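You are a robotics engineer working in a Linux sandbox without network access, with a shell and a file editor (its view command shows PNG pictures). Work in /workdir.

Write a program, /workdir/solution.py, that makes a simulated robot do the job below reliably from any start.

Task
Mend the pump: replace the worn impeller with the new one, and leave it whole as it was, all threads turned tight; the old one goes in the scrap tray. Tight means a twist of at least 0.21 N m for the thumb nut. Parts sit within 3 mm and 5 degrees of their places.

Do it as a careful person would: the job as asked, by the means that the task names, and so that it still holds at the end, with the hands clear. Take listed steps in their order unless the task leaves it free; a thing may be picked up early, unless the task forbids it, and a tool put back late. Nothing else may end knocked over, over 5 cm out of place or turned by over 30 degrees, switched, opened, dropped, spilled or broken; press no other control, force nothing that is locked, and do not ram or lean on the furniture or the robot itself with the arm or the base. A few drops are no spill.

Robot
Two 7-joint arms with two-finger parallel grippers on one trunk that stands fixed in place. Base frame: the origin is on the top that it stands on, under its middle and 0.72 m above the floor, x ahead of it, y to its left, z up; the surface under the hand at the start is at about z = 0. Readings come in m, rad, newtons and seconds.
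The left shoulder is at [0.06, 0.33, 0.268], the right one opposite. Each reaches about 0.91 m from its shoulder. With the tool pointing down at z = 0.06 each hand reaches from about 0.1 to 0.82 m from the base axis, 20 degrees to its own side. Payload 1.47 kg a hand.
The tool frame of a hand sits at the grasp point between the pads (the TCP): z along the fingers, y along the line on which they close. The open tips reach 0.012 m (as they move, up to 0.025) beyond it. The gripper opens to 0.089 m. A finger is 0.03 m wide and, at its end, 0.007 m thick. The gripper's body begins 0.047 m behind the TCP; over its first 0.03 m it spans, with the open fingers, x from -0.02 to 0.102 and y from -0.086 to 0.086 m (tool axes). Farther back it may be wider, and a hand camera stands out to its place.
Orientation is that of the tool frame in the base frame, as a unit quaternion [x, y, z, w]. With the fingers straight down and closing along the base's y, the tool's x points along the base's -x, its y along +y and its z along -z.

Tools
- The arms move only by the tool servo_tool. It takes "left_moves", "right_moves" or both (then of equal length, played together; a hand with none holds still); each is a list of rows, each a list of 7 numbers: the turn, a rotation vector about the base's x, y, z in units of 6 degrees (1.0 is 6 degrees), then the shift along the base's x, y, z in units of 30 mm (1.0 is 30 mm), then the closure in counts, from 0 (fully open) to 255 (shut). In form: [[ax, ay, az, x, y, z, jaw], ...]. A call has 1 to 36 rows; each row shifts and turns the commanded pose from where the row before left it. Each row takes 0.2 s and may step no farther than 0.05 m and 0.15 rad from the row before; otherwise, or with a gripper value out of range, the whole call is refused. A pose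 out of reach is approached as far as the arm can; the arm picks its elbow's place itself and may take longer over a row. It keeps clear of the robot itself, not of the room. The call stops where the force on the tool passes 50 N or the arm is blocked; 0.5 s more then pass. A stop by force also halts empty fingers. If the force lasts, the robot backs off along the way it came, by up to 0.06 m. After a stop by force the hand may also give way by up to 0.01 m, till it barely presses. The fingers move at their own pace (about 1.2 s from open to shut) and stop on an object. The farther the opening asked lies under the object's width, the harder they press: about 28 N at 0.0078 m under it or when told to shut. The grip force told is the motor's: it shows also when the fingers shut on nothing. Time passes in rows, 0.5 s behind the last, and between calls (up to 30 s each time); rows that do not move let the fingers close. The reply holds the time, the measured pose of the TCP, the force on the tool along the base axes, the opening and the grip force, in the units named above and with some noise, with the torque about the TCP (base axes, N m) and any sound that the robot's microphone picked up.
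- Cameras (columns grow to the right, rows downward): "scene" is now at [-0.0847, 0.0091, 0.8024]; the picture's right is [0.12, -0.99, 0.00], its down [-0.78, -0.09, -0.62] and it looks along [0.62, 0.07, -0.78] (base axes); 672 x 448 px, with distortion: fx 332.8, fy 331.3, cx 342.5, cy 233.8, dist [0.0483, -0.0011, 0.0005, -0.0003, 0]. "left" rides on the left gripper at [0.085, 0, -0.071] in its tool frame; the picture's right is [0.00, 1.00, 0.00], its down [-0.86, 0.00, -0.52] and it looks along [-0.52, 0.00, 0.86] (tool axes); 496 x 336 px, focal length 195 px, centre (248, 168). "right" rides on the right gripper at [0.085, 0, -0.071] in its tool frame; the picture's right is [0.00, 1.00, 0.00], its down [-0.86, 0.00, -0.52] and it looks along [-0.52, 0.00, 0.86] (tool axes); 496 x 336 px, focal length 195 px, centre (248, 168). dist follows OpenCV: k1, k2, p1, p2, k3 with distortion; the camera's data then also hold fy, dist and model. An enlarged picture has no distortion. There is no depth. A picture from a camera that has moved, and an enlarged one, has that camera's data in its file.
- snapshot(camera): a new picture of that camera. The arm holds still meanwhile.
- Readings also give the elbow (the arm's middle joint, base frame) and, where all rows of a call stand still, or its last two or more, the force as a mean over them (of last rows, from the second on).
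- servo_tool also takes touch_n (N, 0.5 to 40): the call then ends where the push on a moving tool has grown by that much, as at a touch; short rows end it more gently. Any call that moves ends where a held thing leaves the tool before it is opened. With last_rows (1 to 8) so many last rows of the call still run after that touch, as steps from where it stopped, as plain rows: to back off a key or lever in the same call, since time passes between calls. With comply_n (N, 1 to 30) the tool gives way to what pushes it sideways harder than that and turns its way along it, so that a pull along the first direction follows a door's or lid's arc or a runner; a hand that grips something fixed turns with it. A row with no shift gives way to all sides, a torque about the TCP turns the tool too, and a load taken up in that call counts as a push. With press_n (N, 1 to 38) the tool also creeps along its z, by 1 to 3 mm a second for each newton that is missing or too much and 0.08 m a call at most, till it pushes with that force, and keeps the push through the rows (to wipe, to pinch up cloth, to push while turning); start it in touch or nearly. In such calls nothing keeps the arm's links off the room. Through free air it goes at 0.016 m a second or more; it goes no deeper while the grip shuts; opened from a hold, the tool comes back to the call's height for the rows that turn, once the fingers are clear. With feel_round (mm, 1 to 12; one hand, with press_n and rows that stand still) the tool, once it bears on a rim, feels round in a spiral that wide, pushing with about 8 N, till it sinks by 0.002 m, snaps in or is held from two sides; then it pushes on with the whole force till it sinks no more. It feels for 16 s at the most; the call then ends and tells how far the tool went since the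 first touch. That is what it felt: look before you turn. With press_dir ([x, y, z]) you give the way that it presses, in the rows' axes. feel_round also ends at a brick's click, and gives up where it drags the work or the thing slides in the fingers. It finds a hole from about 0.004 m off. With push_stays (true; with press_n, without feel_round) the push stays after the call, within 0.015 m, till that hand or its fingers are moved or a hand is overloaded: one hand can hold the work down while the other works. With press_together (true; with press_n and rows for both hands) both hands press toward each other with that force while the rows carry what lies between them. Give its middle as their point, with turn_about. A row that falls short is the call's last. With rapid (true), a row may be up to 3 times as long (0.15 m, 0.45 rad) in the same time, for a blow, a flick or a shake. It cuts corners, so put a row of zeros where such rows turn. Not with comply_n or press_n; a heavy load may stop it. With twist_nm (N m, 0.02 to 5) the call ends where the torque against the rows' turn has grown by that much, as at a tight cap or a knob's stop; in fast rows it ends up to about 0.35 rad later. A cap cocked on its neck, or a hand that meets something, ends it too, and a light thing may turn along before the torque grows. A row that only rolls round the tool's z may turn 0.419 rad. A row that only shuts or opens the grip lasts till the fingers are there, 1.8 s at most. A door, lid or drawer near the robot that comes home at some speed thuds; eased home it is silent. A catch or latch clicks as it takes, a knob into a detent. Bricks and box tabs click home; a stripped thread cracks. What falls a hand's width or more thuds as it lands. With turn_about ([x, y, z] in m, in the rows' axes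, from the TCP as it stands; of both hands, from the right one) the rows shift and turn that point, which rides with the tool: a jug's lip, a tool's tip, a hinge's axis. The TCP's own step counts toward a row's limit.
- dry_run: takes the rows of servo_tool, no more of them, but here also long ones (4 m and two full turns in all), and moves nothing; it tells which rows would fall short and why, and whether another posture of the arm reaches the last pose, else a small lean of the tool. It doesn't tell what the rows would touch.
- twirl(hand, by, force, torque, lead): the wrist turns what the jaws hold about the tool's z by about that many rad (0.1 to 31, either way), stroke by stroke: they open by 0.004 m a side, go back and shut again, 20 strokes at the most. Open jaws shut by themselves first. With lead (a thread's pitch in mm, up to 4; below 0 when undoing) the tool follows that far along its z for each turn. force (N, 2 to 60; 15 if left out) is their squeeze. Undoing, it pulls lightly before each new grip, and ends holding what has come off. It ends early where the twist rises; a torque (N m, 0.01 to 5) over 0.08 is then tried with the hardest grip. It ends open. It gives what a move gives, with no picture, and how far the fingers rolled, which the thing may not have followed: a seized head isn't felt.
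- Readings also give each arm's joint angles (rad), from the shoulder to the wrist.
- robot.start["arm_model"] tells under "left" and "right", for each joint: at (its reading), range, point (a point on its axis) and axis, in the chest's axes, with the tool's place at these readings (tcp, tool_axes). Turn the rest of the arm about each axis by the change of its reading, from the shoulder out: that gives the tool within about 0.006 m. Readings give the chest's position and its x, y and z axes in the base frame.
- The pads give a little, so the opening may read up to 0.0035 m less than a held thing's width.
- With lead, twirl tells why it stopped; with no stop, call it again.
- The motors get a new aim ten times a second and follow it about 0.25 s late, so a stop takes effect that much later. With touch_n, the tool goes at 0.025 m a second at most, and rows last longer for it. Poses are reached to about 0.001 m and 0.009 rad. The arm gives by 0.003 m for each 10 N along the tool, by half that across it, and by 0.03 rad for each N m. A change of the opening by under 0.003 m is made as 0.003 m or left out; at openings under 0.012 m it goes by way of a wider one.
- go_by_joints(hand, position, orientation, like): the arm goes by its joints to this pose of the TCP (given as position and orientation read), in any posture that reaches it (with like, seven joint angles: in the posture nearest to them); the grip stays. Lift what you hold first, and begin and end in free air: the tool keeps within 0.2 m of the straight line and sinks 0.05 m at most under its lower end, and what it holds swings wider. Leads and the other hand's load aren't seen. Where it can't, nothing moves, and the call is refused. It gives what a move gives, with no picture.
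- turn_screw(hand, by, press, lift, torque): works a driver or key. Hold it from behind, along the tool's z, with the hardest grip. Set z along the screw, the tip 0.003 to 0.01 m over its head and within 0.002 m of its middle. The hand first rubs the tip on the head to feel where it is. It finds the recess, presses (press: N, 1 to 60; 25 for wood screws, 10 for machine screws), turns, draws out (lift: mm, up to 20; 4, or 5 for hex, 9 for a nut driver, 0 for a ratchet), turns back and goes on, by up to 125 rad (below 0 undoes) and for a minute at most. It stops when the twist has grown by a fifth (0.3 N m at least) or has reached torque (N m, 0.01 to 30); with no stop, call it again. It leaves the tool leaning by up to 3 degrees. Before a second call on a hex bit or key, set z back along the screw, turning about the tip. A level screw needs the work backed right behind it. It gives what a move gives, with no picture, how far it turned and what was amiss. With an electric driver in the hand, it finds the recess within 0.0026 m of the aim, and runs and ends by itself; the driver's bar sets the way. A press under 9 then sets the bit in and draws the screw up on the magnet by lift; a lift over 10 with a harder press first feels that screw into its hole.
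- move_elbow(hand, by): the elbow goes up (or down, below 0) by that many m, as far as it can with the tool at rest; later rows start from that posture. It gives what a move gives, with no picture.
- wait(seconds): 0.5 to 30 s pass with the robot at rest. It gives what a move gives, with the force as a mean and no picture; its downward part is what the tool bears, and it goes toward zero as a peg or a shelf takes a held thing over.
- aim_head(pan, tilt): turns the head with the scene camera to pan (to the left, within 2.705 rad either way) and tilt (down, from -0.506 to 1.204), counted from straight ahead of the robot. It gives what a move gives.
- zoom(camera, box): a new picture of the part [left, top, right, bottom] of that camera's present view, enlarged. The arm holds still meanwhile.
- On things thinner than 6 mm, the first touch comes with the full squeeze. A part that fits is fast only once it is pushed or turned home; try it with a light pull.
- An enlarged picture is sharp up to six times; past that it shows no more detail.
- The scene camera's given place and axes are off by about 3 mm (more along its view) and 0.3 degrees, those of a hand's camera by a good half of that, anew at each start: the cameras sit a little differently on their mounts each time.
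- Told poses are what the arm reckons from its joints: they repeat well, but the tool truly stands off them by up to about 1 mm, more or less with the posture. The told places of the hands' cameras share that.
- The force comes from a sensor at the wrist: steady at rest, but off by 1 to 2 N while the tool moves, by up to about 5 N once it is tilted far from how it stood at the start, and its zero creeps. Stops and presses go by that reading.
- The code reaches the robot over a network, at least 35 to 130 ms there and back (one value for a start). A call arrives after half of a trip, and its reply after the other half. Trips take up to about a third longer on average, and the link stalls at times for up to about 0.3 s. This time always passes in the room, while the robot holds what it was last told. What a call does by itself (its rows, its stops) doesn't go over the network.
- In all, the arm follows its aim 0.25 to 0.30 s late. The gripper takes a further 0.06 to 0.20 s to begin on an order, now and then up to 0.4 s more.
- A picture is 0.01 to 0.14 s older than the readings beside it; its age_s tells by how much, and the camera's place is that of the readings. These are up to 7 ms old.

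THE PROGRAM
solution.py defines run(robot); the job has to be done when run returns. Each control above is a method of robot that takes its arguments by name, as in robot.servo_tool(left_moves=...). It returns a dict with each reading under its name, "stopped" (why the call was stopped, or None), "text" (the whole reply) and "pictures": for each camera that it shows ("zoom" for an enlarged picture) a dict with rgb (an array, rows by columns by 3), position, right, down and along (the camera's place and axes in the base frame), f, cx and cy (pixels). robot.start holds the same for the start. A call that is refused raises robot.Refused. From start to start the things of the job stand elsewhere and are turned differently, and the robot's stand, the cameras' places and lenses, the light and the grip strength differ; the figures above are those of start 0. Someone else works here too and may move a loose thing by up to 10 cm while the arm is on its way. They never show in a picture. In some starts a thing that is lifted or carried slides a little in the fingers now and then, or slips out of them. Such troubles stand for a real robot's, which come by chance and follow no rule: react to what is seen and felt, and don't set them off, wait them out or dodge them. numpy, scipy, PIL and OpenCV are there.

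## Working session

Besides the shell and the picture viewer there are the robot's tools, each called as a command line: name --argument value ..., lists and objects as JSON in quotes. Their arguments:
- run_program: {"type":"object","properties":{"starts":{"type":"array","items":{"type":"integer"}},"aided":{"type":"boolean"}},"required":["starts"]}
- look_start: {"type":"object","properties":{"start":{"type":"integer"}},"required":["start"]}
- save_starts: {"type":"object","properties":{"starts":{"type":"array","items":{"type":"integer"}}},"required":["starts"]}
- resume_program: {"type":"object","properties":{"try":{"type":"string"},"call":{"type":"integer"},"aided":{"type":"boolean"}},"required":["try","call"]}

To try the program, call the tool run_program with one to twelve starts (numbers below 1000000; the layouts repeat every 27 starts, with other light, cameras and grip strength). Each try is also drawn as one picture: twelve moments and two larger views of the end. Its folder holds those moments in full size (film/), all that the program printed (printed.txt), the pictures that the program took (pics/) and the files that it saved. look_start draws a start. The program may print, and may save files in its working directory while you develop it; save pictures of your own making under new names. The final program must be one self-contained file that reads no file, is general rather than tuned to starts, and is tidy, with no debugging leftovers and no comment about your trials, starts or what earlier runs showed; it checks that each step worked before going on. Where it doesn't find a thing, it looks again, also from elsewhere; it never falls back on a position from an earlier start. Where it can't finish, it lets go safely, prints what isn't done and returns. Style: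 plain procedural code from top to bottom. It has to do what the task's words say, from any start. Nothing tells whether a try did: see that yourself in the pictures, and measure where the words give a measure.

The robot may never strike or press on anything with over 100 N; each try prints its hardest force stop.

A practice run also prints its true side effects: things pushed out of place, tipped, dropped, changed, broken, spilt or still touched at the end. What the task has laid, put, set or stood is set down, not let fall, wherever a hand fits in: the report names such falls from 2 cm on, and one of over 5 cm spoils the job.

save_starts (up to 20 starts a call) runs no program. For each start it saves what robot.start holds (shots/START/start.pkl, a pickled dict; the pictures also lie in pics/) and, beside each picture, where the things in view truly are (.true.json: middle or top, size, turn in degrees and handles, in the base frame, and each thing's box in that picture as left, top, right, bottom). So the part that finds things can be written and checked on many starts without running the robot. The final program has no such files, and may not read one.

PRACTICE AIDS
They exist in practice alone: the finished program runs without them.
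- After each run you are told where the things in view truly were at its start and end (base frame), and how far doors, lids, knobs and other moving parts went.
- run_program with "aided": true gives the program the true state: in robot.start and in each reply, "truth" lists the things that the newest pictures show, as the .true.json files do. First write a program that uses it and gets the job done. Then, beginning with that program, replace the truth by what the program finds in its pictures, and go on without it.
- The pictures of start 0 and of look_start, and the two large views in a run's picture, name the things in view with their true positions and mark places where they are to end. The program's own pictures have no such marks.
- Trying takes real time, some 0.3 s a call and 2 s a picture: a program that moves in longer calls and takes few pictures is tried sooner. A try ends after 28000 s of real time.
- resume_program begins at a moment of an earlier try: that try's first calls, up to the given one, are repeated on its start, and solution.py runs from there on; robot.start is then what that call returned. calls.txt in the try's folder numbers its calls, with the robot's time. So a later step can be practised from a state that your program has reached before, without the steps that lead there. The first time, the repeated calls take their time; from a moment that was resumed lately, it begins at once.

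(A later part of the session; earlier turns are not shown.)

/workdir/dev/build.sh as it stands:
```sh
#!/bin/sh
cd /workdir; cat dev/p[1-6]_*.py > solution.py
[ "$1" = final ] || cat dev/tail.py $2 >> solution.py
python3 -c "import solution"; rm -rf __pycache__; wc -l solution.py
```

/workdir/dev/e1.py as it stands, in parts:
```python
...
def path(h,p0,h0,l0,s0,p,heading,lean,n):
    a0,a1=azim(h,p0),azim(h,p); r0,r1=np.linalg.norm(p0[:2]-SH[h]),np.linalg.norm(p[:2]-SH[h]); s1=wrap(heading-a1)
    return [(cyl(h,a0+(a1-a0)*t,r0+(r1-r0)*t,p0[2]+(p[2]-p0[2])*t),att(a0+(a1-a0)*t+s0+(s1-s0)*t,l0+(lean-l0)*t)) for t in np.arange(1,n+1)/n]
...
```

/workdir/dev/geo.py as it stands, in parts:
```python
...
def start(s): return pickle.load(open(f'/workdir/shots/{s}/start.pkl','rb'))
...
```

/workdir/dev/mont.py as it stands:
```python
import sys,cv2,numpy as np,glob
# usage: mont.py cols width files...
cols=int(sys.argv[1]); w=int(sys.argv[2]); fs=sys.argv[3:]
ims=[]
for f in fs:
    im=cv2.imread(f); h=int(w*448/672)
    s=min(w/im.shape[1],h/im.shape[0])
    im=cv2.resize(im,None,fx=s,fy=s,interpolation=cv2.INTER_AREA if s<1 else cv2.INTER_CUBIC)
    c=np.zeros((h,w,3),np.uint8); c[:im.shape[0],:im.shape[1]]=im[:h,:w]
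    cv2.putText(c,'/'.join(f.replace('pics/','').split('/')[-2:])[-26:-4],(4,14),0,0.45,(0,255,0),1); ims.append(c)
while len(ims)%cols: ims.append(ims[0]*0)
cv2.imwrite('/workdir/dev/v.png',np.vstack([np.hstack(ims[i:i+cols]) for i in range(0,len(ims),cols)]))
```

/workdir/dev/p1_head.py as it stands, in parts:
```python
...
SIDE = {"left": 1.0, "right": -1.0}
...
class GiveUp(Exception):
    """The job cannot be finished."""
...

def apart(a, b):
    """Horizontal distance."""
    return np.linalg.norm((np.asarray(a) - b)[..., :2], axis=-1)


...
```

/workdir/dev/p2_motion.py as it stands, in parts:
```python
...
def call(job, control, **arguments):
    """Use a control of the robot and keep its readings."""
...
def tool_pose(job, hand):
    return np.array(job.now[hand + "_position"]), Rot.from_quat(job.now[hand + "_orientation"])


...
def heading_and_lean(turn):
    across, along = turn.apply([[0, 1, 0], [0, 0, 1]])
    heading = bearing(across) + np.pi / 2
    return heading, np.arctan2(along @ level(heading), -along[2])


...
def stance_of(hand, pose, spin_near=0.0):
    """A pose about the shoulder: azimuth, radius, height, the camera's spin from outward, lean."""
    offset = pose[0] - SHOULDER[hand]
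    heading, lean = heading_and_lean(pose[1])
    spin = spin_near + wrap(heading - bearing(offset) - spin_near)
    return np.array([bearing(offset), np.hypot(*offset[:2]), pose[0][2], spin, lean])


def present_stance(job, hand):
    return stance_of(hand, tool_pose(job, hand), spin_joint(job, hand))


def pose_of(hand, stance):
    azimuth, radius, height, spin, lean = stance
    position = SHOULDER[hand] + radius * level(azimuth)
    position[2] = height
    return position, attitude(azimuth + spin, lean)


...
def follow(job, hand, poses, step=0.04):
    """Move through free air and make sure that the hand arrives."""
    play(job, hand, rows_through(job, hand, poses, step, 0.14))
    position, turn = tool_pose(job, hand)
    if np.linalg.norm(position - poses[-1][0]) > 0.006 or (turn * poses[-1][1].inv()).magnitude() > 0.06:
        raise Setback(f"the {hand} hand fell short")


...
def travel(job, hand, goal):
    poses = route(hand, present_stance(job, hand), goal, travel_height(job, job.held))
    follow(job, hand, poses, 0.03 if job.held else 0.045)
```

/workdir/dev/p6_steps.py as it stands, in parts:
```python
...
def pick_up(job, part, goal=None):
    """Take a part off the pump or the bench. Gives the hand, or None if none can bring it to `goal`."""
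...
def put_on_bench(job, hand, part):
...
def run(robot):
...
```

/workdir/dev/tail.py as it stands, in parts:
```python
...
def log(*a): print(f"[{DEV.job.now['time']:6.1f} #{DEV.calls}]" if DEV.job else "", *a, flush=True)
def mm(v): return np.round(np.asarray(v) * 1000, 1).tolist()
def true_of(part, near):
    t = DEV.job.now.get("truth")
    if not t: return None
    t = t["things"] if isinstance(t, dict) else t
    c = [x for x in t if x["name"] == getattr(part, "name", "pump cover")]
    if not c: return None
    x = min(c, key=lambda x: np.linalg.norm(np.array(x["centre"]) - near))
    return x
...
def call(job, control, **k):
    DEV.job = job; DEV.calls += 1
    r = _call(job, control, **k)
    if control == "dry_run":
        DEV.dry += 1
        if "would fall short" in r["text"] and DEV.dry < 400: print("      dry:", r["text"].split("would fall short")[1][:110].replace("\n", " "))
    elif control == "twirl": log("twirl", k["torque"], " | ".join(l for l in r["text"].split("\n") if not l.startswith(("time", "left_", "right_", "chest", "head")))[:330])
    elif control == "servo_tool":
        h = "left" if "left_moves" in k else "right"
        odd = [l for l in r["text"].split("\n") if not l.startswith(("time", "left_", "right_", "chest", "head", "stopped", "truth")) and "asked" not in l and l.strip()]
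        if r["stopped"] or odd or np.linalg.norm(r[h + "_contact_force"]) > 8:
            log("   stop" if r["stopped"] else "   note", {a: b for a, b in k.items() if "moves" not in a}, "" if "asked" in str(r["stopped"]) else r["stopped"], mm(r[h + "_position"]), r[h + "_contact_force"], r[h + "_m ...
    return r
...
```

run_program --starts '[0]' --aided true

```text
start 0: the program crashed; ended at 21 s after 5 calls; force stops 0; side effects: none; picture: runs/014_start0/film.png
truly, at the start (base frame, m): new impeller middle [0.669, 0.108, 0.02], turned -52.0 degrees; pump cover middle [0.45, 0.06, 0.09], turned 180.0 degrees; thumb nut middle [0.518, 0.06, 0.089], turned 180.0 degrees; thumb nut middle [0.382, 0.06, 0.089], turned 180.0 degrees; worn impeller middle [0.45, 0.06, 0.072], turned 180.0 degrees; scrap top [0.67, -0.06, 0.004], turned 180.0 degrees; leaflet middle [0.646, -0.262, 0.133], turned 180.0 degrees
truly, at the end (base frame, m): new impeller middle [0.669, 0.108, 0.02], turned -52.0 degrees; pump cover middle [0.45, 0.06, 0.09], turned 180.0 degrees; thumb nut middle [0.518, 0.06, 0.089], turned 180.0 degrees; thumb nut middle [0.382, 0.06, 0.089], turned 180.0 degrees; worn impeller middle [0.45, 0.06, 0.072], turned 180.0 degrees; scrap top [0.67, -0.06, 0.004], turned 180.0 degrees
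[   0.0 #0] == survey dry runs 0
[   8.0 #1]    note {} None [115.0, 639.3, 470.3] [0.2, 0.1, -0.2] 0.0 0.0888 left joints allow a turn about the tool's z of: [3.665, -3.665]
[  10.8 #2]    note {} None [-64.9, 602.4, 481.9] [0.3, 0.2, 0.2] -0.01 0.0888 left joints allow a turn about the tool's z of: [4.014, -2.967]
[  18.6 #3]    note {} None [104.8, -642.8, 472.9] [0.4, 0.0, 0.4] -0.01 0.0888 right joints allow a turn about the tool's z of: [3.665, -3.84]
[  21.0 #4]    note {} None [-65.0, -602.8, 482.6] [-0.1, 0.0, 0.2] 0.0 0.0888 right joints allow a turn about the tool's z of: [2.967, -4.363]
[  21.0 #5]   snapshot scene v001
[  21.0 #5]   spot_tray (np.float64(1.07), [675.0, -65.0, 0.0])
[  21.0 #5]   spot_part ('new impeller', 1.0, [672.8, 97.0, 0.0])
[  21.0 #5]   spot_part ('new impeller', 1.06, [669.8, 106.0, 0.0])
[  21.0 #5]   spot_part ('new impeller', 1.06, [663.8, 103.0, 0.0])
[  21.0 #5]   spot_part ('new impeller', 0.99, [672.8, 97.0, 0.0])
[  21.0 #5] == set_aside thumb nut dry runs 0
Traceback (most recent call last):
  File "solution.py", line 1215, in run
    persist(job, *steps[0][1:])
    ~~~~~~~^^^^^^^^^^^^^^^^^^^^
  File "solution.py", line 1300, in persist
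    return _persist(job, step, *a)
  File "solution.py", line 1178, in persist
    return step(job, *arguments)
  File "solution.py", line 1005, in set_aside
    hand = pick_up(job, part)
  File "solution.py", line 945, in pick_up
    hand = reach_for(job, part, goal)
  File "solution.py", line 903, in reach_for
    choice = choose_grasp(job, part, goal)
  File "solution.py", line 1287, in outer
    r = inner(*a, **k); log(" ", name, show(r, *a)); return r
  File "solution.py", line 809, in choose_grasp
    effort = efforts(job, hand, part, grip, part.at, yaws) + 3 * abs(lean) + 2 * (hand != job.hand)
             ~~~~~~~^^^^^^^^^^^^^^^^^^^^^^^^^^^^^^^^^^^^^^
  File "solution.py", line 777, in efforts
    gaps = np.hypot((apart(balls[:, :, None], things) - things[:, 2]).clip(0),
                     ~~~~~^^^^^^^^^^^^^^^^^^^^^^^^^^^
  File "solution.py", line 101, in apart
    return np.linalg.norm((np.asarray(a) - b)[..., :2], axis=-1)
                           ~~~~~~~~~~~~~~^~~
ValueError: operands could not be broadcast together with shapes (24,9,1,3) (4,4)
```

```bash
cd /workdir; wc -l dev/p*.py; cut -c1-250 $(ls -d runs/* | tail -1)/printed.txt
```

```text
  107 dev/p1_head.py
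  182 dev/p2_motion.py
  251 dev/p3_vision.py
  181 dev/p4_find.py
  129 dev/p5_plan.py
  370 dev/p6_steps.py
 1220 total
[   0.0 #0] == survey dry runs 0
[   8.0 #1]    note {} None [115.0, 639.3, 470.3] [0.2, 0.1, -0.2] 0.0 0.0888 left joints allow a turn about the tool's z of: [3.665, -3.665]
[  10.8 #2]    note {} None [-64.9, 602.4, 481.9] [0.3, 0.2, 0.2] -0.01 0.0888 left joints allow a turn about the tool's z of: [4.014, -2.967]
[  18.6 #3]    note {} None [104.8, -642.8, 472.9] [0.4, 0.0, 0.4] -0.01 0.0888 right joints allow a turn about the tool's z of: [3.665, -3.84]
[  21.0 #4]    note {} None [-65.0, -602.8, 482.6] [-0.1, 0.0, 0.2] 0.0 0.0888 right joints allow a turn about the tool's z of: [2.967, -4.363]
[  21.0 #5]   snapshot scene v001
[  21.0 #5]   spot_tray (np.float64(1.07), [675.0, -65.0, 0.0])
[  21.0 #5]   spot_part ('new impeller', 1.0, [672.8, 97.0, 0.0])
[  21.0 #5]   spot_part ('new impeller', 1.06, [669.8, 106.0, 0.0])
[  21.0 #5]   spot_part ('new impeller', 1.06, [663.8, 103.0, 0.0])
[  21.0 #5]   spot_part ('new impeller', 0.99, [672.8, 97.0, 0.0])
[  21.0 #5] == set_aside thumb nut dry runs 0
Traceback (most recent call last):
  File "solution.py", line 1215, in run
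    persist(job, *steps[0][1:])
    ~~~~~~~^^^^^^^^^^^^^^^^^^^^
  File "solution.py", line 1300, in persist
    return _persist(job, step, *a)
  File "solution.py", line 1178, in persist
    return step(job, *arguments)
  File "solution.py", line 1005, in set_aside
    hand = pick_up(job, part)
  File "solution.py", line 945, in pick_up
    hand = reach_for(job, part, goal)
  File "solution.py", line 903, in reach_for
    choice = choose_grasp(job, part, goal)
  File "solution.py", line 1287, in outer
    r = inner(*a, **k); log(" ", name, show(r, *a)); return r
  File "solution.py", line 809, in choose_grasp
    effort = efforts(job, hand, part, grip, part.at, yaws) + 3 * abs(lean) + 2 * (hand != job.hand)
             ~~~~~~~^^^^^^^^^^^^^^^^^^^^^^^^^^^^^^^^^^^^^^
  File "solution.py", line 777, in efforts
    gaps = np.hypot((apart(balls[:, :, None], things) - things[:, 2]).clip(0),
                     ~~~~~^^^^^^^^^^^^^^^^^^^^^^^^^^^
  File "solution.py", line 101, in apart
    return np.linalg.norm((np.asarray(a) - b)[..., :2], axis=-1)
                           ~~~~~~~~~~~~~~^~~
ValueError: operands could not be broadcast together with shapes (24,9,1,3) (4,4) 
```

```bash
cd /workdir; python3 - <<'EOF'
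import re,glob
h=open('dev/p1_head.py').read()
h=h.replace('''def apart(a, b):
    """Horizontal distance."""
    return np.linalg.norm((np.asarray(a) - b)[..., :2], axis=-1)''','''def apart(a, b=(0.0, 0.0)):
    """Horizontal distance."""
    return np.linalg.norm(np.asarray(a)[..., :2] - np.asarray(b)[..., :2], axis=-1)''')
open('dev/p1_head.py','w').write(h)
for f in glob.glob('dev/p[2-6]_*.py'):
    s=open(f).read(); s=re.sub(r'apart\((\w+), 0\)',r'apart(\1)',s); open(f,'w').write(s)
t=open('dev/tail.py').read()
t=t.replace('''"stopped", "truth"))''','''"stopped", "truth", "left j", "right j"))''')
open('dev/tail.py','w').write(t)
EOF
cat > dev/mock.py <<'EOF'
# kinematic stand-in with perfect vision, to catch slips of the pen
exec(open('/workdir/dev/vis.py').read())
sys.path.insert(0,'/workdir/dev'); import geo
s=int(sys.argv[1]); st=geo.start(s)
class Robot:
    class Refused(Exception): pass
    def __init__(r): r.start=st; r.n=dict(st); r.turns=0
    def servo_tool(r,touch_n=None,twist_nm=None,**k):
        (name,rows),=k.items(); h=name[:-6]; p=np.array(r.n[h+'_position']); R=Rot.from_quat(r.n[h+'_orientation']); stop=None
        assert 1<=len(rows)<=36
        for w in rows:
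            w=np.array(w); rv=w[:3]*np.radians(6); assert np.linalg.norm(w[3:6])*.03<=.05 and np.linalg.norm(rv)<=(.419 if not w[3:6].any() else .15),w
            p=p+w[3:6]*.03; R=Rot.from_rotvec(rv)*R; r.n['time']+=.2
            part=J.held
            if touch_n and part and w[5]<0:
                z=(p-(R*part.grip[1].inv()).apply(part.grip[0]))[2]; floor=part.kind.rest if apart(p,J.pump.at)<.08 else 0.0
                if z<floor: p[2]+=floor-z; stop='as asked'; break
            j=list(r.n[h+'_joint angles']); j[6]=SIDE[h]*stance_of(h,(p,R),SIDE[h]*j[6])[3]; r.n[h+'_joint angles']=j
        if twist_nm: r.turns+=1; stop='as asked' if r.turns%7==0 else None
        if touch_n==8 and not J.held and w[6]==255: r.turns+=1; stop='as asked' if r.turns%7 else None
        kinds=[q.kind for q in sorted(J.parts,key=lambda q:np.linalg.norm(q.at+[0,0,.04]-p)) ]
        r.n.update({h+'_position':p,h+'_orientation':R.as_quat(),h+'_gripper_width':(J.held.kind if J.held else CUR[0].kind).width if w[6]==255 else .089*(1-w[6]/255),h+'_grip_force':28*(w[6]==255),'stopped':stop,'text':''}); r.n['time']+=.5
        return dict(r.n)
    def dry_run(r,**k): return {'text':'ok'}
    def twirl(r,**k): return {'text':'rose to the torque'}
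    def snapshot(r,camera): return {'pictures':st['pictures']}
    def zoom(r,camera,box): return {'pictures':{'zoom':st['pictures'][camera]}}
CUR=[None]; _p=persist
def persist(job,step,*a):
    global J; J=job; CUR[0]=a[0] if a else None; r=_p(job,step,*a)
    if a: print(' ',step.__name__,a[0].name,job.hand,a[0].at.round(3),np.round(heading_and_lean(tool_pose(job,job.hand)[1]),2),round(job.now['time']))
    else: globals()['find_tray']=lambda *a:None
    return r
def fit_outline(views,kind,at,turn,*a): return SimpleNamespace(at=at,turn=turn,share=1,mount=np.zeros(6))
_b=best_match
def best_match(view,kind,places,turns,step): return _b(view,kind,places,turns,step) if not CUR[0] else (1,places[2] if len(places)==32 else places.mean(0),turns[len(turns)//2])
print('start',s); run(Robot())
EOF
for s in 0 7 24; do python3 dev/mock.py $s 2>&1 | tail -12; done
```

```text
start 0
  set_aside thumb nut left [0.54 0.21 0.  ] [-0.79  0.  ] 110
  set_aside thumb nut left [ 0.32 -0.07  0.  ] [-1.31 -0.  ] 185
  set_aside pump cover left [0.4  0.27 0.  ] [-0.01 -0.  ] 206
  scrap worn impeller left [ 0.675 -0.065  0.004] [-0.79  0.52] 230
  refit new impeller left [0.449 0.056 0.052] [-0.79  0.  ] 250
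  refit pump cover left [0.449 0.056 0.072] [-0.01  0.  ] 271
  refit thumb nut left [0.381 0.056 0.08 ] [-0.71  0.  ] 341
  refit thumb nut left [0.517 0.056 0.08 ] [-0.54  0.  ] 411
The pump is mended.
start 7
  set_aside thumb nut right [0.2  0.11 0.  ] [ 2.09 -0.  ] 102
  set_aside thumb nut left [0.38 0.09 0.  ] [4.71 0.  ] 203
  set_aside pump cover left [ 0.28 -0.05  0.  ] [0.8 0. ] 227
  scrap worn impeller left [0.48  0.375 0.004] [-0.26 -0.3 ] 251
  refit new impeller right [0.308 0.253 0.052] [1.57 0.  ] 286
  refit pump cover right [0.308 0.253 0.072] [0.8 0. ] 308
  refit thumb nut right [0.261 0.204 0.08 ] [1.21 0.  ] 378
  refit thumb nut left [0.355 0.302 0.08 ] [-0.1 -0. ] 463
The pump is mended.
start 24
  set_aside thumb nut right [0.08 0.17 0.  ] [2.88 0.  ] 102
  set_aside thumb nut right [0.16 0.09 0.  ] [ 2.36 -0.  ] 174
  set_aside pump cover right [-0.04  0.17  0.  ] [ 0.79 -0.  ] 197
  scrap worn impeller right [0.48  0.325 0.004] [0.79 0.52] 220
  refit new impeller left [0.243 0.254 0.052] [-0.52 -0.  ] 265
  refit pump cover right [0.243 0.254 0.072] [3.93 0.  ] 303
  refit thumb nut right [0.291 0.302 0.08 ] [1.22 0.  ] 374
  refit thumb nut right [0.195 0.206 0.08 ] [ 1.32 -0.  ] 445
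The pump is mended.
```

```bash
cd /workdir; dev/build.sh
```

```text
1300 solution.py
```

run_program --starts '[0]' --aided true

```text
start 0: the program ran to its end; ended at 436 s after 261 calls; force stops 1, the hardest at 63 N; side effects: none; picture: runs/015_start0/film.png
truly, at the start (base frame, m): new impeller middle [0.669, 0.108, 0.02], turned -52.0 degrees; pump cover middle [0.45, 0.06, 0.09], turned 180.0 degrees; thumb nut middle [0.518, 0.06, 0.089], turned 180.0 degrees; thumb nut middle [0.382, 0.06, 0.089], turned 180.0 degrees; worn impeller middle [0.45, 0.06, 0.072], turned 180.0 degrees; scrap top [0.67, -0.06, 0.004], turned 180.0 degrees; leaflet middle [0.646, -0.262, 0.133], turned 180.0 degrees
truly, at the end (base frame, m): new impeller middle [0.45, 0.06, 0.072], turned -52.0 degrees; pump cover middle [0.45, 0.06, 0.09], turned 180.0 degrees; thumb nut middle [0.405, 0.231, 0.009], turned 163.0 degrees; thumb nut middle [0.319, 0.074, 0.009], turned -33.0 degrees; worn impeller middle [0.676, -0.059, 0.024], turned 179.0 degrees; scrap top [0.67, -0.06, 0.004], turned 180.0 degrees
k thumb nut v031 at [384.4, 56.3, 80.0] moved [2.7, -2.9] share 0.33 err [65.4, -17.7, 80.0] true tilt 180 yaw -33.0
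Setback: the thumb nut is not to be seen on the pump
[ 418.7 #241]    note {} None [382.0, 59.3, 176.8] [0.0, 0.0, 0.5] 0.01 0.0883 stops so far: 1, the hardest at 63 N
[ 419.5 #242]    note {'touch_n': 15} None [382.2, 59.3, 178.0] [-0.5, 0.0, 0.1] 0.02 0.0883 stops so far: 1, the hardest at 63 N
[ 419.5 #244]   choose_grasp ('thumb nut', ('left', [-1.05, -0.0]))
[ 420.8 #245]    note {} None [381.1, 59.4, 176.6] [-0.5, -0.1, 0.5] 0.0 0.0883 stops so far: 1, the hardest at 63 N
[ 420.8 #246]   look thumb nut v032 at [384.2, 56.1, 80.0] moved [2.5, -3.0] share 0.33 err [65.2, -17.9, 80.0] true tilt 180 yaw -33.0
Setback: the thumb nut is not to be seen on the pump
[ 421.7 #247]    note {} None [381.1, 59.4, 176.7] [-0.4, -0.1, 0.6] 0.0 0.0883 stops so far: 1, the hardest at 63 N
[ 422.5 #248]    note {'touch_n': 15} None [381.2, 59.3, 178.0] [-0.3, 0.0, 0.2] 0.0 0.0883 stops so far: 1, the hardest at 63 N
[ 422.5 #250]   choose_grasp ('thumb nut', ('left', [-1.05, -0.0]))
[ 423.8 #251]    note {} None [380.8, 59.3, 176.8] [-0.3, 0.0, 0.2] 0.0 0.0883 stops so far: 1, the hardest at 63 N
[ 423.8 #252]   look thumb nut v033 at [383.8, 56.1, 80.0] moved [2.1, -3.1] share 0.35 err [64.8, -17.9, 80.0] true tilt 180 yaw -33.0
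Setback: the thumb nut is not to be seen on the pump
[ 424.7 #253]    note {} None [380.9, 59.3, 176.8] [-0.3, 0.1, 0.5] 0.01 0.0883 stops so far: 1, the hardest at 63 N
[ 425.6 #254]    note {'touch_n': 15} None [382.2, 59.1, 177.7] [-0.2, 0.1, 0.5] 0.01 0.0883 stops so far: 1, the hardest at 63 N
[ 425.6 #256]   choose_grasp ('thumb nut', ('left', [-1.05, -0.0]))
[ 426.8 #257]    note {} None [381.2, 59.0, 176.5] [-0.2, -0.1, 0.6] 0.01 0.0883 stops so far: 1, the hardest at 63 N
[ 426.8 #258]   look thumb nut v034 at [383.5, 58.2, 80.0] moved [1.8, -1.0] share 0.21 err [64.5, -15.8, 80.0] true tilt 180 yaw -33.0
Setback: the thumb nut is not to be seen on the pump
Stopped, as too many setbacks. Not done: fit and tighten the first nut; fit and tighten the second nut
[ 427.8 #259]    note {} None [381.3, 59.0, 176.6] [-0.5, -0.2, 0.2] 0.01 0.0883 stops so far: 1, the hardest at 63 N
[ 428.6 #260]    note {'touch_n': 15} None [381.2, 58.8, 178.0] [-0.3, 0.0, 0.5] 0.01 0.0883 stops so far: 1, the hardest at 63 N
[ 436.2 #261]    note {} None [-65.3, 603.5, 479.9] [-0.7, 0.2, 0.6] 0.01 0.0883 stops so far: 1, the hardest at 63 N
```

```bash
cd /workdir; cut -c1-200 $(ls -d runs/* | tail -1)/printed.txt | grep -v "spot_\|touch_n': 8" 
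```

```text
[   0.0 #0] == survey dry runs 0
[  21.0 #5]   snapshot scene v001
[  21.0 #5] == set_aside thumb nut dry runs 0
[  21.0 #6]   choose_grasp ('thumb nut', ('left', [-1.05, -0.0]))
[  31.0 #9]   roll_range ([-2.85, 2.85], 'J7', -0.335, 'spin', np.float64(-0.34))
[  38.4 #18]   look pump v002 at [451.5, 59.4, 72.0] moved [2.7, 3.3] share 0.89 err [1.5, -0.6, 0.0] true tilt 0 yaw 180.0
[  38.4 #18]   look pump v003 at [447.2, 61.7, 72.0] moved [-1.6, 5.6] share 0.60 err [-2.8, 1.7, 0.0] true tilt 0 yaw 180.0
[  38.4 #18]   look pump v004 at [446.7, 57.6, 72.0] moved [-2.1, 1.6] share 0.62 err [-3.3, -2.4, 0.0] true tilt 0 yaw 180.0
[  38.4 #18]   look pump v005 at [447.2, 61.7, 72.0] moved [0.0, 2.3] share 0.59 err [-2.8, 1.7, 0.0] true tilt 0 yaw 180.0
[  38.4 #18]   calibrated [0.9, -1.5, -3.7, 1.2, 1.0, 0.4] at [449.7, 59.5, 72.0] yaw -179.78 share 0.93
[  38.4 #19]   choose_grasp ('thumb nut', ('left', [-1.05, -0.0]))
[  44.6 #21]   look thumb nut v006 at [381.2, 59.4, 80.0] moved [-0.5, 0.2] share 1.00 err [-0.8, -0.6, 0.0] true tilt 0 yaw 180.0
[  51.9 #29]   roll_range ([-2.85, 2.85], 'J7', -0.346, 'spin', np.float64(-0.34))
[  86.2 #36]    note {} None [381.4, 60.9, 110.7] [2.4, 8.9, 3.6] 0.01 0.0272 
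[ 121.8 #47]   held thumb nut v007 slid [-2.7, -0.5, -1.1] [ 0.4 -0. ] share 0.97 err [-1.3, -0.6, -1.5] true tilt 0 yaw -178.0
[ 127.6 #50]    stop {'touch_n': 4}  [503.7, 230.5, 27.0] [-0.2, -0.2, 0.7] 0.01 0.028 
[ 130.8 #52]   let_go ('thumb nut', [500.7, 230.0, -1.2])
[ 130.8 #52] == set_aside thumb nut dry runs 7
[ 130.8 #53]   choose_grasp ('thumb nut', ('left', [-0.79, -0.0]))
[ 133.5 #55]   look thumb nut v008 at [517.3, 59.2, 80.0] moved [-0.4, -0.6] share 1.00 err [-0.7, -0.8, 0.0] true tilt 0 yaw 180.0
[ 140.8 #63]   roll_range ([-2.85, 2.85], 'J7', -0.178, 'spin', np.float64(-0.25))
[ 211.2 #81]   held thumb nut v009 slid [-6.3, -0.3, -2.8] [ 4.8 -0. ] share 0.81 err [-3.5, -0.8, -2.6] true tilt 1 yaw 163.0
[ 217.2 #84]    stop {'touch_n': 4}  [403.8, 230.8, 27.4] [0.1, -0.4, 0.1] 0.01 0.0272 
[ 220.2 #86]   let_go ('thumb nut', [400.4, 230.6, -2.5])
[ 220.2 #86] == set_aside pump cover dry runs 11
[ 220.2 #87]   choose_grasp ('pump cover', ('left', [0.0, 0.0]))
[ 222.6 #89]   look pump cover v010 at [449.6, 59.0, 72.0] moved [-0.1, -0.5] share 0.86 err [-0.4, -1.0, 0.0] true tilt 0 yaw 180.0
[ 238.9 #102]   held pump cover v011 slid [-1.3, 0.4, -6.7] [5.2 3.2] share 0.69 err [-1.2, -0.6, -3.8] true tilt 0 yaw -176.0
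[ 244.8 #105]    stop {'touch_n': 4}  [284.0, -130.0, 42.4] [-0.6, 0.3, -0.3] 0.02 0.0381 
[ 248.2 #107]   let_go ('pump cover', [280.5, -130.0, -3.0])
[ 248.2 #107] == scrap worn impeller dry runs 13
[ 248.2 #109]   choose_grasp ('worn impeller', ('left', [-0.79, 0.52]))
[ 251.1 #111]   look worn impeller v012 at [449.7, 58.5, 52.0] moved [-0.0, -1.0] share 0.88 err [-0.3, -1.5, 0.0] true tilt 0 yaw 180.0
[ 265.6 #122]   snapshot left v013
[ 265.6 #123]   held worn impeller v014 slid [-0.1, -0.6, 0.4] [-0.9  0. ] share 0.90 err [-0.4, -1.0, 0.7] true tilt 1 yaw 180.0
[ 273.5 #126]    stop {'touch_n': 4}  [668.9, -51.8, 57.3] [0.5, -1.2, -0.6] 0.04 0.0221 
[ 276.7 #128]   let_go ('worn impeller', [676.1, -60.1, 4.6])
[ 278.1 #130]   snapshot left v015
[ 278.1 #131]   look worn impeller v016 at [675.5, -60.1, 4.0] moved [-0.6, -0.1] share 0.89 err [-0.5, -1.1, 0.0] true tilt 0 yaw 179.0
[ 278.1 #131] == refit new impeller dry runs 16
[ 278.1 #133]   choose_grasp ('new impeller', ('left', [-0.79, -0.0]))
[ 280.5 #135]   look new impeller v017 at [668.3, 107.7, 0.0] moved [4.4, 4.6] share 0.88 err [-0.7, -0.3, 0.0] true tilt 0 yaw -52.0
[ 293.9 #146]   held new impeller v018 slid [1.2, -0.8, -0.8] [-3.5 -0. ] share 0.93 err [-0.8, -0.1, -0.9] true tilt 0 yaw -53.0
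[ 301.0 #150]    stop {'touch_n': 5}  [451.1, 58.8, 101.4] [-0.8, -0.7, 0.7] 0.02 0.0216 
[ 301.0 #150]   push_on ('new impeller', 'off seat', [-0.3, 0.0, -0.2], [-0.8, -0.7, 0.7])
[ 304.2 #152]   let_go ('new impeller', [449.4, 59.5, 51.8])
[ 307.1 #155]   seated? v019 [449.6, 59.3, 52.4] share 0.88
[ 307.1 #155] == refit pump cover dry runs 19
[ 307.1 #157]   choose_grasp ('pump cover', ('left', [0.0, 0.0]))
[ 309.6 #159]   look pump cover v020 at [281.5, -130.2, 0.0] moved [1.0, -0.2] share 0.98 err [-0.5, -0.2, 0.0] true tilt 0 yaw -179.0
Setback: the fingers missed the pump cover
[ 325.8 #170]   choose_grasp ('pump cover', ('left', [0.01, 0.0]))
[ 328.3 #172]   look pump cover v021 at [295.0, -110.9, 0.0] moved [13.5, 19.3] share 0.11 err [74.0, -53.9, 0.0] true tilt 0 yaw -178.0
[ 328.3 #173]   snapshot left v022
[ 335.8 #176]   snapshot left v023
[ 335.8 #178]   choose_grasp ('pump cover', ('left', [0.01, 0.0]))
[ 341.8 #180]   look pump cover v024 at [220.2, -57.4, 0.0] moved [0.7, 0.8] share 0.98 err [-0.8, -0.4, 0.0] true tilt 0 yaw -178.0
[ 358.1 #193]   held pump cover v025 slid [-0.0, 0.5, 0.2] [ 0.1 -0. ] share 0.85 err [-0.9, -0.9, -0.5] true tilt 0 yaw 180.0
[ 363.4 #195]    stop {'touch_n': 5}  [449.3, 59.0, 111.2] [-0.5, 0.1, 0.3] 0.01 0.0381 
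[ 363.4 #195]   push_on ('pump cover', 'off seat', [-0.1, -1.0, 0.0], [-0.5, 0.1, 0.3])
[ 366.8 #197]   let_go ('pump cover', [449.6, 58.5, 72.0])
[ 369.4 #200]   seated? v026 [450.1, 58.6, 71.9] share 0.84
[ 369.4 #200] == refit thumb nut dry runs 27
[ 369.4 #202]   choose_grasp ('thumb nut', ('left', [-0.79, -0.0]))
[ 372.0 #204]   look thumb nut v027 at [501.3, 230.0, 0.0] moved [0.6, 0.0] share 1.00 err [-0.7, -1.0, 0.0] true tilt 0 yaw -178.0
[ 385.6 #215]   held thumb nut v028 slid [-2.3, -0.5, -1.8] [0.4 0. ] share 0.95 err [-1.3, 1.3, -1.7] true tilt 0 yaw 166.0
[ 390.2 #219]    stop {'touch_n': 5}  [382.0, 58.8, 119.6] [-0.4, 0.6, 1.0] 0.01 0.0272 
[ 391.4 #221]   held thumb nut v029 slid [-2.5, -0.4, -2.0] [5. 0.] share 0.82 err [-2.7, 2.6, -3.9] true tilt 1 yaw 166.0
[ 394.6 #223]    stop {'touch_n': 5}  [384.5, 56.9, 121.2] [-0.4, -0.1, 1.0] 0.02 0.0272 
[ 396.7 #224]    stop {'touch_n': 12}  [384.6, 56.9, 121.2] [-0.5, 0.1, 0.8] 0.01 0.0272 
[ 400.9 #225]    note {'touch_n': 25} None [387.7, 52.7, 116.6] [-2.0, -0.4, 21.4] 0.02 0.0269 
[ 400.9 #225]   push_on ('thumb nut', 'off seat', [4.6, -5.7, 6.0], [-2.0, -0.4, 21.4])
[ 400.9 #227]   roll_range ([-2.85, 2.85], 'J7', -0.398, 'spin', np.float64(-0.35))
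[ 404.5 #228]    stop {} stopped in row 12 (left hand): the force on the tool passed its limit at 63 N (the readings are from after the stop); the commanded pose is now the measured one [382.2, 37.2, 
Setback: stopped in row 12 (left hand): the force on the tool passed its limit at 63 N (the readings are from after the stop); the commanded pose is now the measured one
[ 405.8 #229]    note {} None [380.4, 36.1, 102.3] [-0.2, -0.4, -0.1] 0.01 0.0104 stops so far: 1, the hardest at 63 N
[ 408.8 #230]    note {'touch_n': 15} None [380.5, 35.8, 148.4] [-0.3, -0.5, -0.5] 0.01 0.0104 stops so far: 1, the hardest at 63 N
[ 408.8 #232]   choose_grasp ('thumb nut', ('left', [-1.05, -0.0]))
[ 414.7 #233]    note {} None [381.0, 60.5, 176.8] [-0.6, -0.1, 0.1] 0.01 0.0883 stops so far: 1, the hardest at 63 N
[ 414.7 #234]   look thumb nut v030 at [384.3, 56.4, 80.0] moved [2.6, -2.8] share 0.38 err [65.3, -17.6, 80.0] true tilt 180 yaw -33.0
Setback: the thumb nut is not to be seen on the pump
[ 415.7 #235]    note {} None [381.2, 60.4, 176.9] [-0.3, -0.1, 0.1] 0.01 0.0883 stops so far: 1, the hardest at 63 N
[ 416.5 #236]    note {'touch_n': 15} None [381.3, 60.4, 178.0] [-0.2, 0.1, 0.3] 0.0 0.0883 stops so far: 1, the hardest at 63 N
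[ 416.5 #238]   choose_grasp ('thumb nut', ('left', [-1.05, -0.0]))
[ 417.8 #239]    note {} None [382.1, 59.2, 176.8] [-0.2, 0.1, 0.6] 0.01 0.0883 stops so far: 1, the hardest at 63 N
[ 417.8 #240]   look thumb nut v031 at [384.4, 56.3, 80.0] moved [2.7, -2.9] share 0.33 err [65.4, -17.7, 80.0] true tilt 180 yaw -33.0
Setback: the thumb nut is not to be seen on the pump
[ 418.7 #241]    note {} None [382.0, 59.3, 176.8] [0.0, 0.0, 0.5] 0.01 0.0883 stops so far: 1, the hardest at 63 N
[ 419.5 #242]    note {'touch_n': 15} None [382.2, 59.3, 178.0] [-0.5, 0.0, 0.1] 0.02 0.0883 stops so far: 1, the hardest at 63 N
[ 419.5 #244]   choose_grasp ('thumb nut', ('left', [-1.05, -0.0]))
[ 420.8 #245]    note {} None [381.1, 59.4, 176.6] [-0.5, -0.1, 0.5] 0.0 0.0883 stops so far: 1, the hardest at 63 N
[ 420.8 #246]   look thumb nut v032 at [384.2, 56.1, 80.0] moved [2.5, -3.0] share 0.33 err [65.2, -17.9, 80.0] true tilt 180 yaw -33.0
Setback: the thumb nut is not to be seen on the pump
[ 421.7 #247]    note {} None [381.1, 59.4, 176.7] [-0.4, -0.1, 0.6] 0.0 0.0883 stops so far: 1, the hardest at 63 N
[ 422.5 #248]    note {'touch_n': 15} None [381.2, 59.3, 178.0] [-0.3, 0.0, 0.2] 0.0 0.0883 stops so far: 1, the hardest at 63 N
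[ 422.5 #250]   choose_grasp ('thumb nut', ('left', [-1.05, -0.0]))
[ 423.8 #251]    note {} None [380.8, 59.3, 176.8] [-0.3, 0.0, 0.2] 0.0 0.0883 stops so far: 1, the hardest at 63 N
[ 423.8 #252]   look thumb nut v033 at [383.8, 56.1, 80.0] moved [2.1, -3.1] share 0.35 err [64.8, -17.9, 80.0] true tilt 180 yaw -33.0
Setback: the thumb nut is not to be seen on the pump
[ 424.7 #253]    note {} None [380.9, 59.3, 176.8] [-0.3, 0.1, 0.5] 0.01 0.0883 stops so far: 1, the hardest at 63 N
[ 425.6 #254]    note {'touch_n': 15} None [382.2, 59.1, 177.7] [-0.2, 0.1, 0.5] 0.01 0.0883 stops so far: 1, the hardest at 63 N
[ 425.6 #256]   choose_grasp ('thumb nut', ('left', [-1.05, -0.0]))
[ 426.8 #257]    note {} None [381.2, 59.0, 176.5] [-0.2, -0.1, 0.6] 0.01 0.0883 stops so far: 1, the hardest at 63 N
[ 426.8 #258]   look thumb nut v034 at [383.5, 58.2, 80.0] moved [1.8, -1.0] share 0.21 err [64.5, -15.8, 80.0] true tilt 180 yaw -33.0
Setback: the thumb nut is not to be seen on the pump
Stopped, as too many setbacks. Not done: fit and tighten the first nut; fit and tighten the second nut
[ 427.8 #259]    note {} None [381.3, 59.0, 176.6] [-0.5, -0.2, 0.2] 0.01 0.0883 stops so far: 1, the hardest at 63 N
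[ 428.6 #260]    note {'touch_n': 15} None [381.2, 58.8, 178.0] [-0.3, 0.0, 0.5] 0.01 0.0883 stops so far: 1, the hardest at 63 N
[ 436.2 #261]    note {} None [-65.3, 603.5, 479.9] [-0.7, 0.2, 0.6] 0.01 0.0883 stops so far: 1, the hardest at 63 N
```

```bash
cd /workdir; R=runs/015_start0; python3 dev/mont.py 3 600 $R/v007*.jpg $R/v009*.jpg $R/v028*.jpg $R/v029*.jpg $R/v011*.jpg $R/v025*.jpg $R/v014*.jpg $R/v018*.jpg $R/v030*.jpg
```

```text
(no output)
```

View /workdir/dev/v.png

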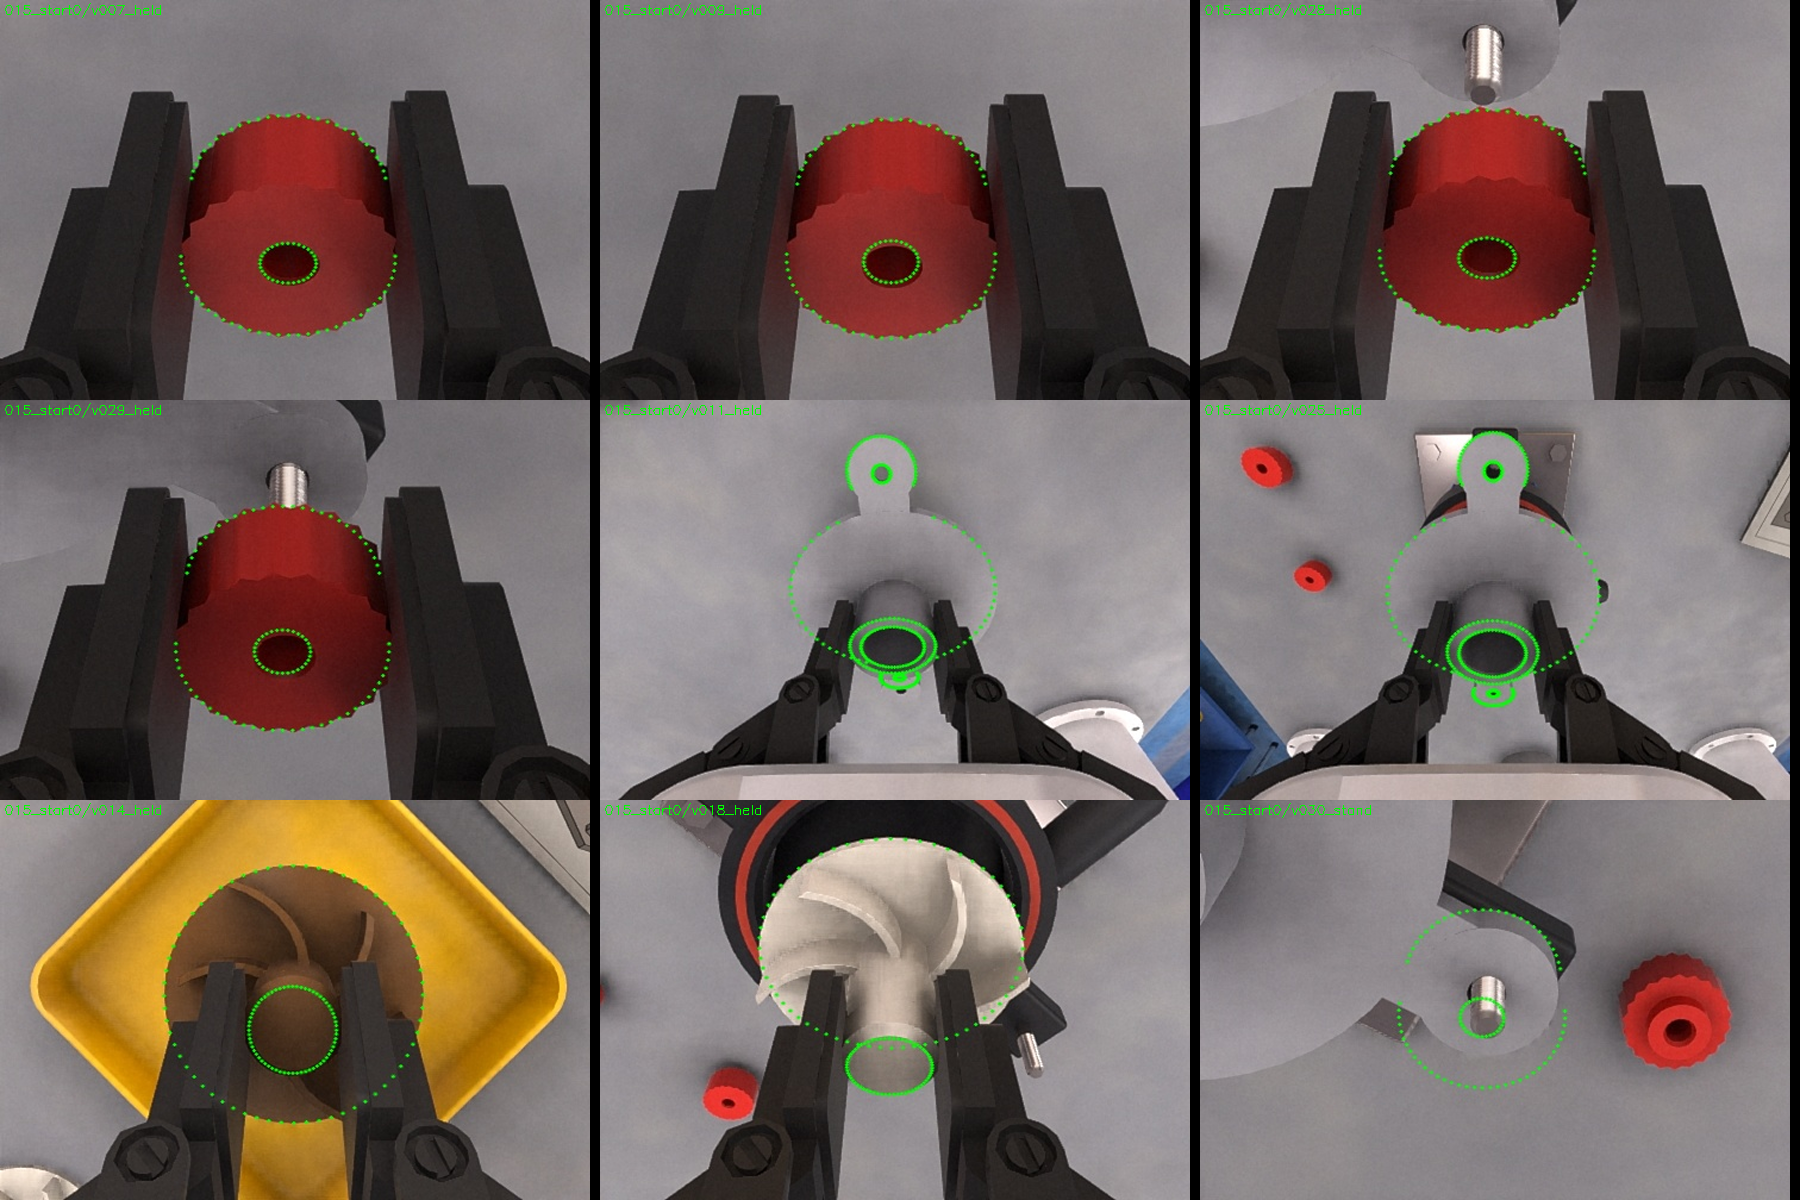

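```bash
cd /workdir; cat > dev/e3.py <<'EOF'
def set_aside(job, part):
    part = job.new; job.mount = {h: np.zeros(6) for h in SIDE}
    hand = pick_up(job, part)
    def rel(tag):
        x = true_of(part, tool_pose(job, hand)[0]); p, R = tool_pose(job, hand)
        log("REL", tag, "tcp", mm(p), "part in tool", x and mm(R.inv().apply(np.array(x["centre"]) - p)), x and (x["tilt"], round((x["yaw"] - np.degrees(heading_and_lean(R)[0])) % 360), x["foot_top_z"]), job.now[hand + "_gripper_width"], job.now[hand+"_grip_force"])
    rel("lifted")
    try:
        s = present_stance(job, hand); s[2] = 0.17
        follow(job, hand, [pose_of(hand, s)]); rel("up")
        for k in range(12):
            t = s.copy(); t[1] = (0.33, 0.55)[k % 2]; t[0] += 0.15 * (k % 3 - 1); t[3] = (0, 0.6)[k // 2 % 2]
            travel(job, hand, pose_of(hand, t)); rel(k)
        put_on_bench(job, hand, part)
    except Setback as e:
        log("REL setback", e); call(job, "wait", seconds=1); rel("after")
    raise GiveUp("experiment over")
def withdraw(job): pass
EOF
dev/build.sh x dev/e3.py
```

```text
1318 solution.py
```

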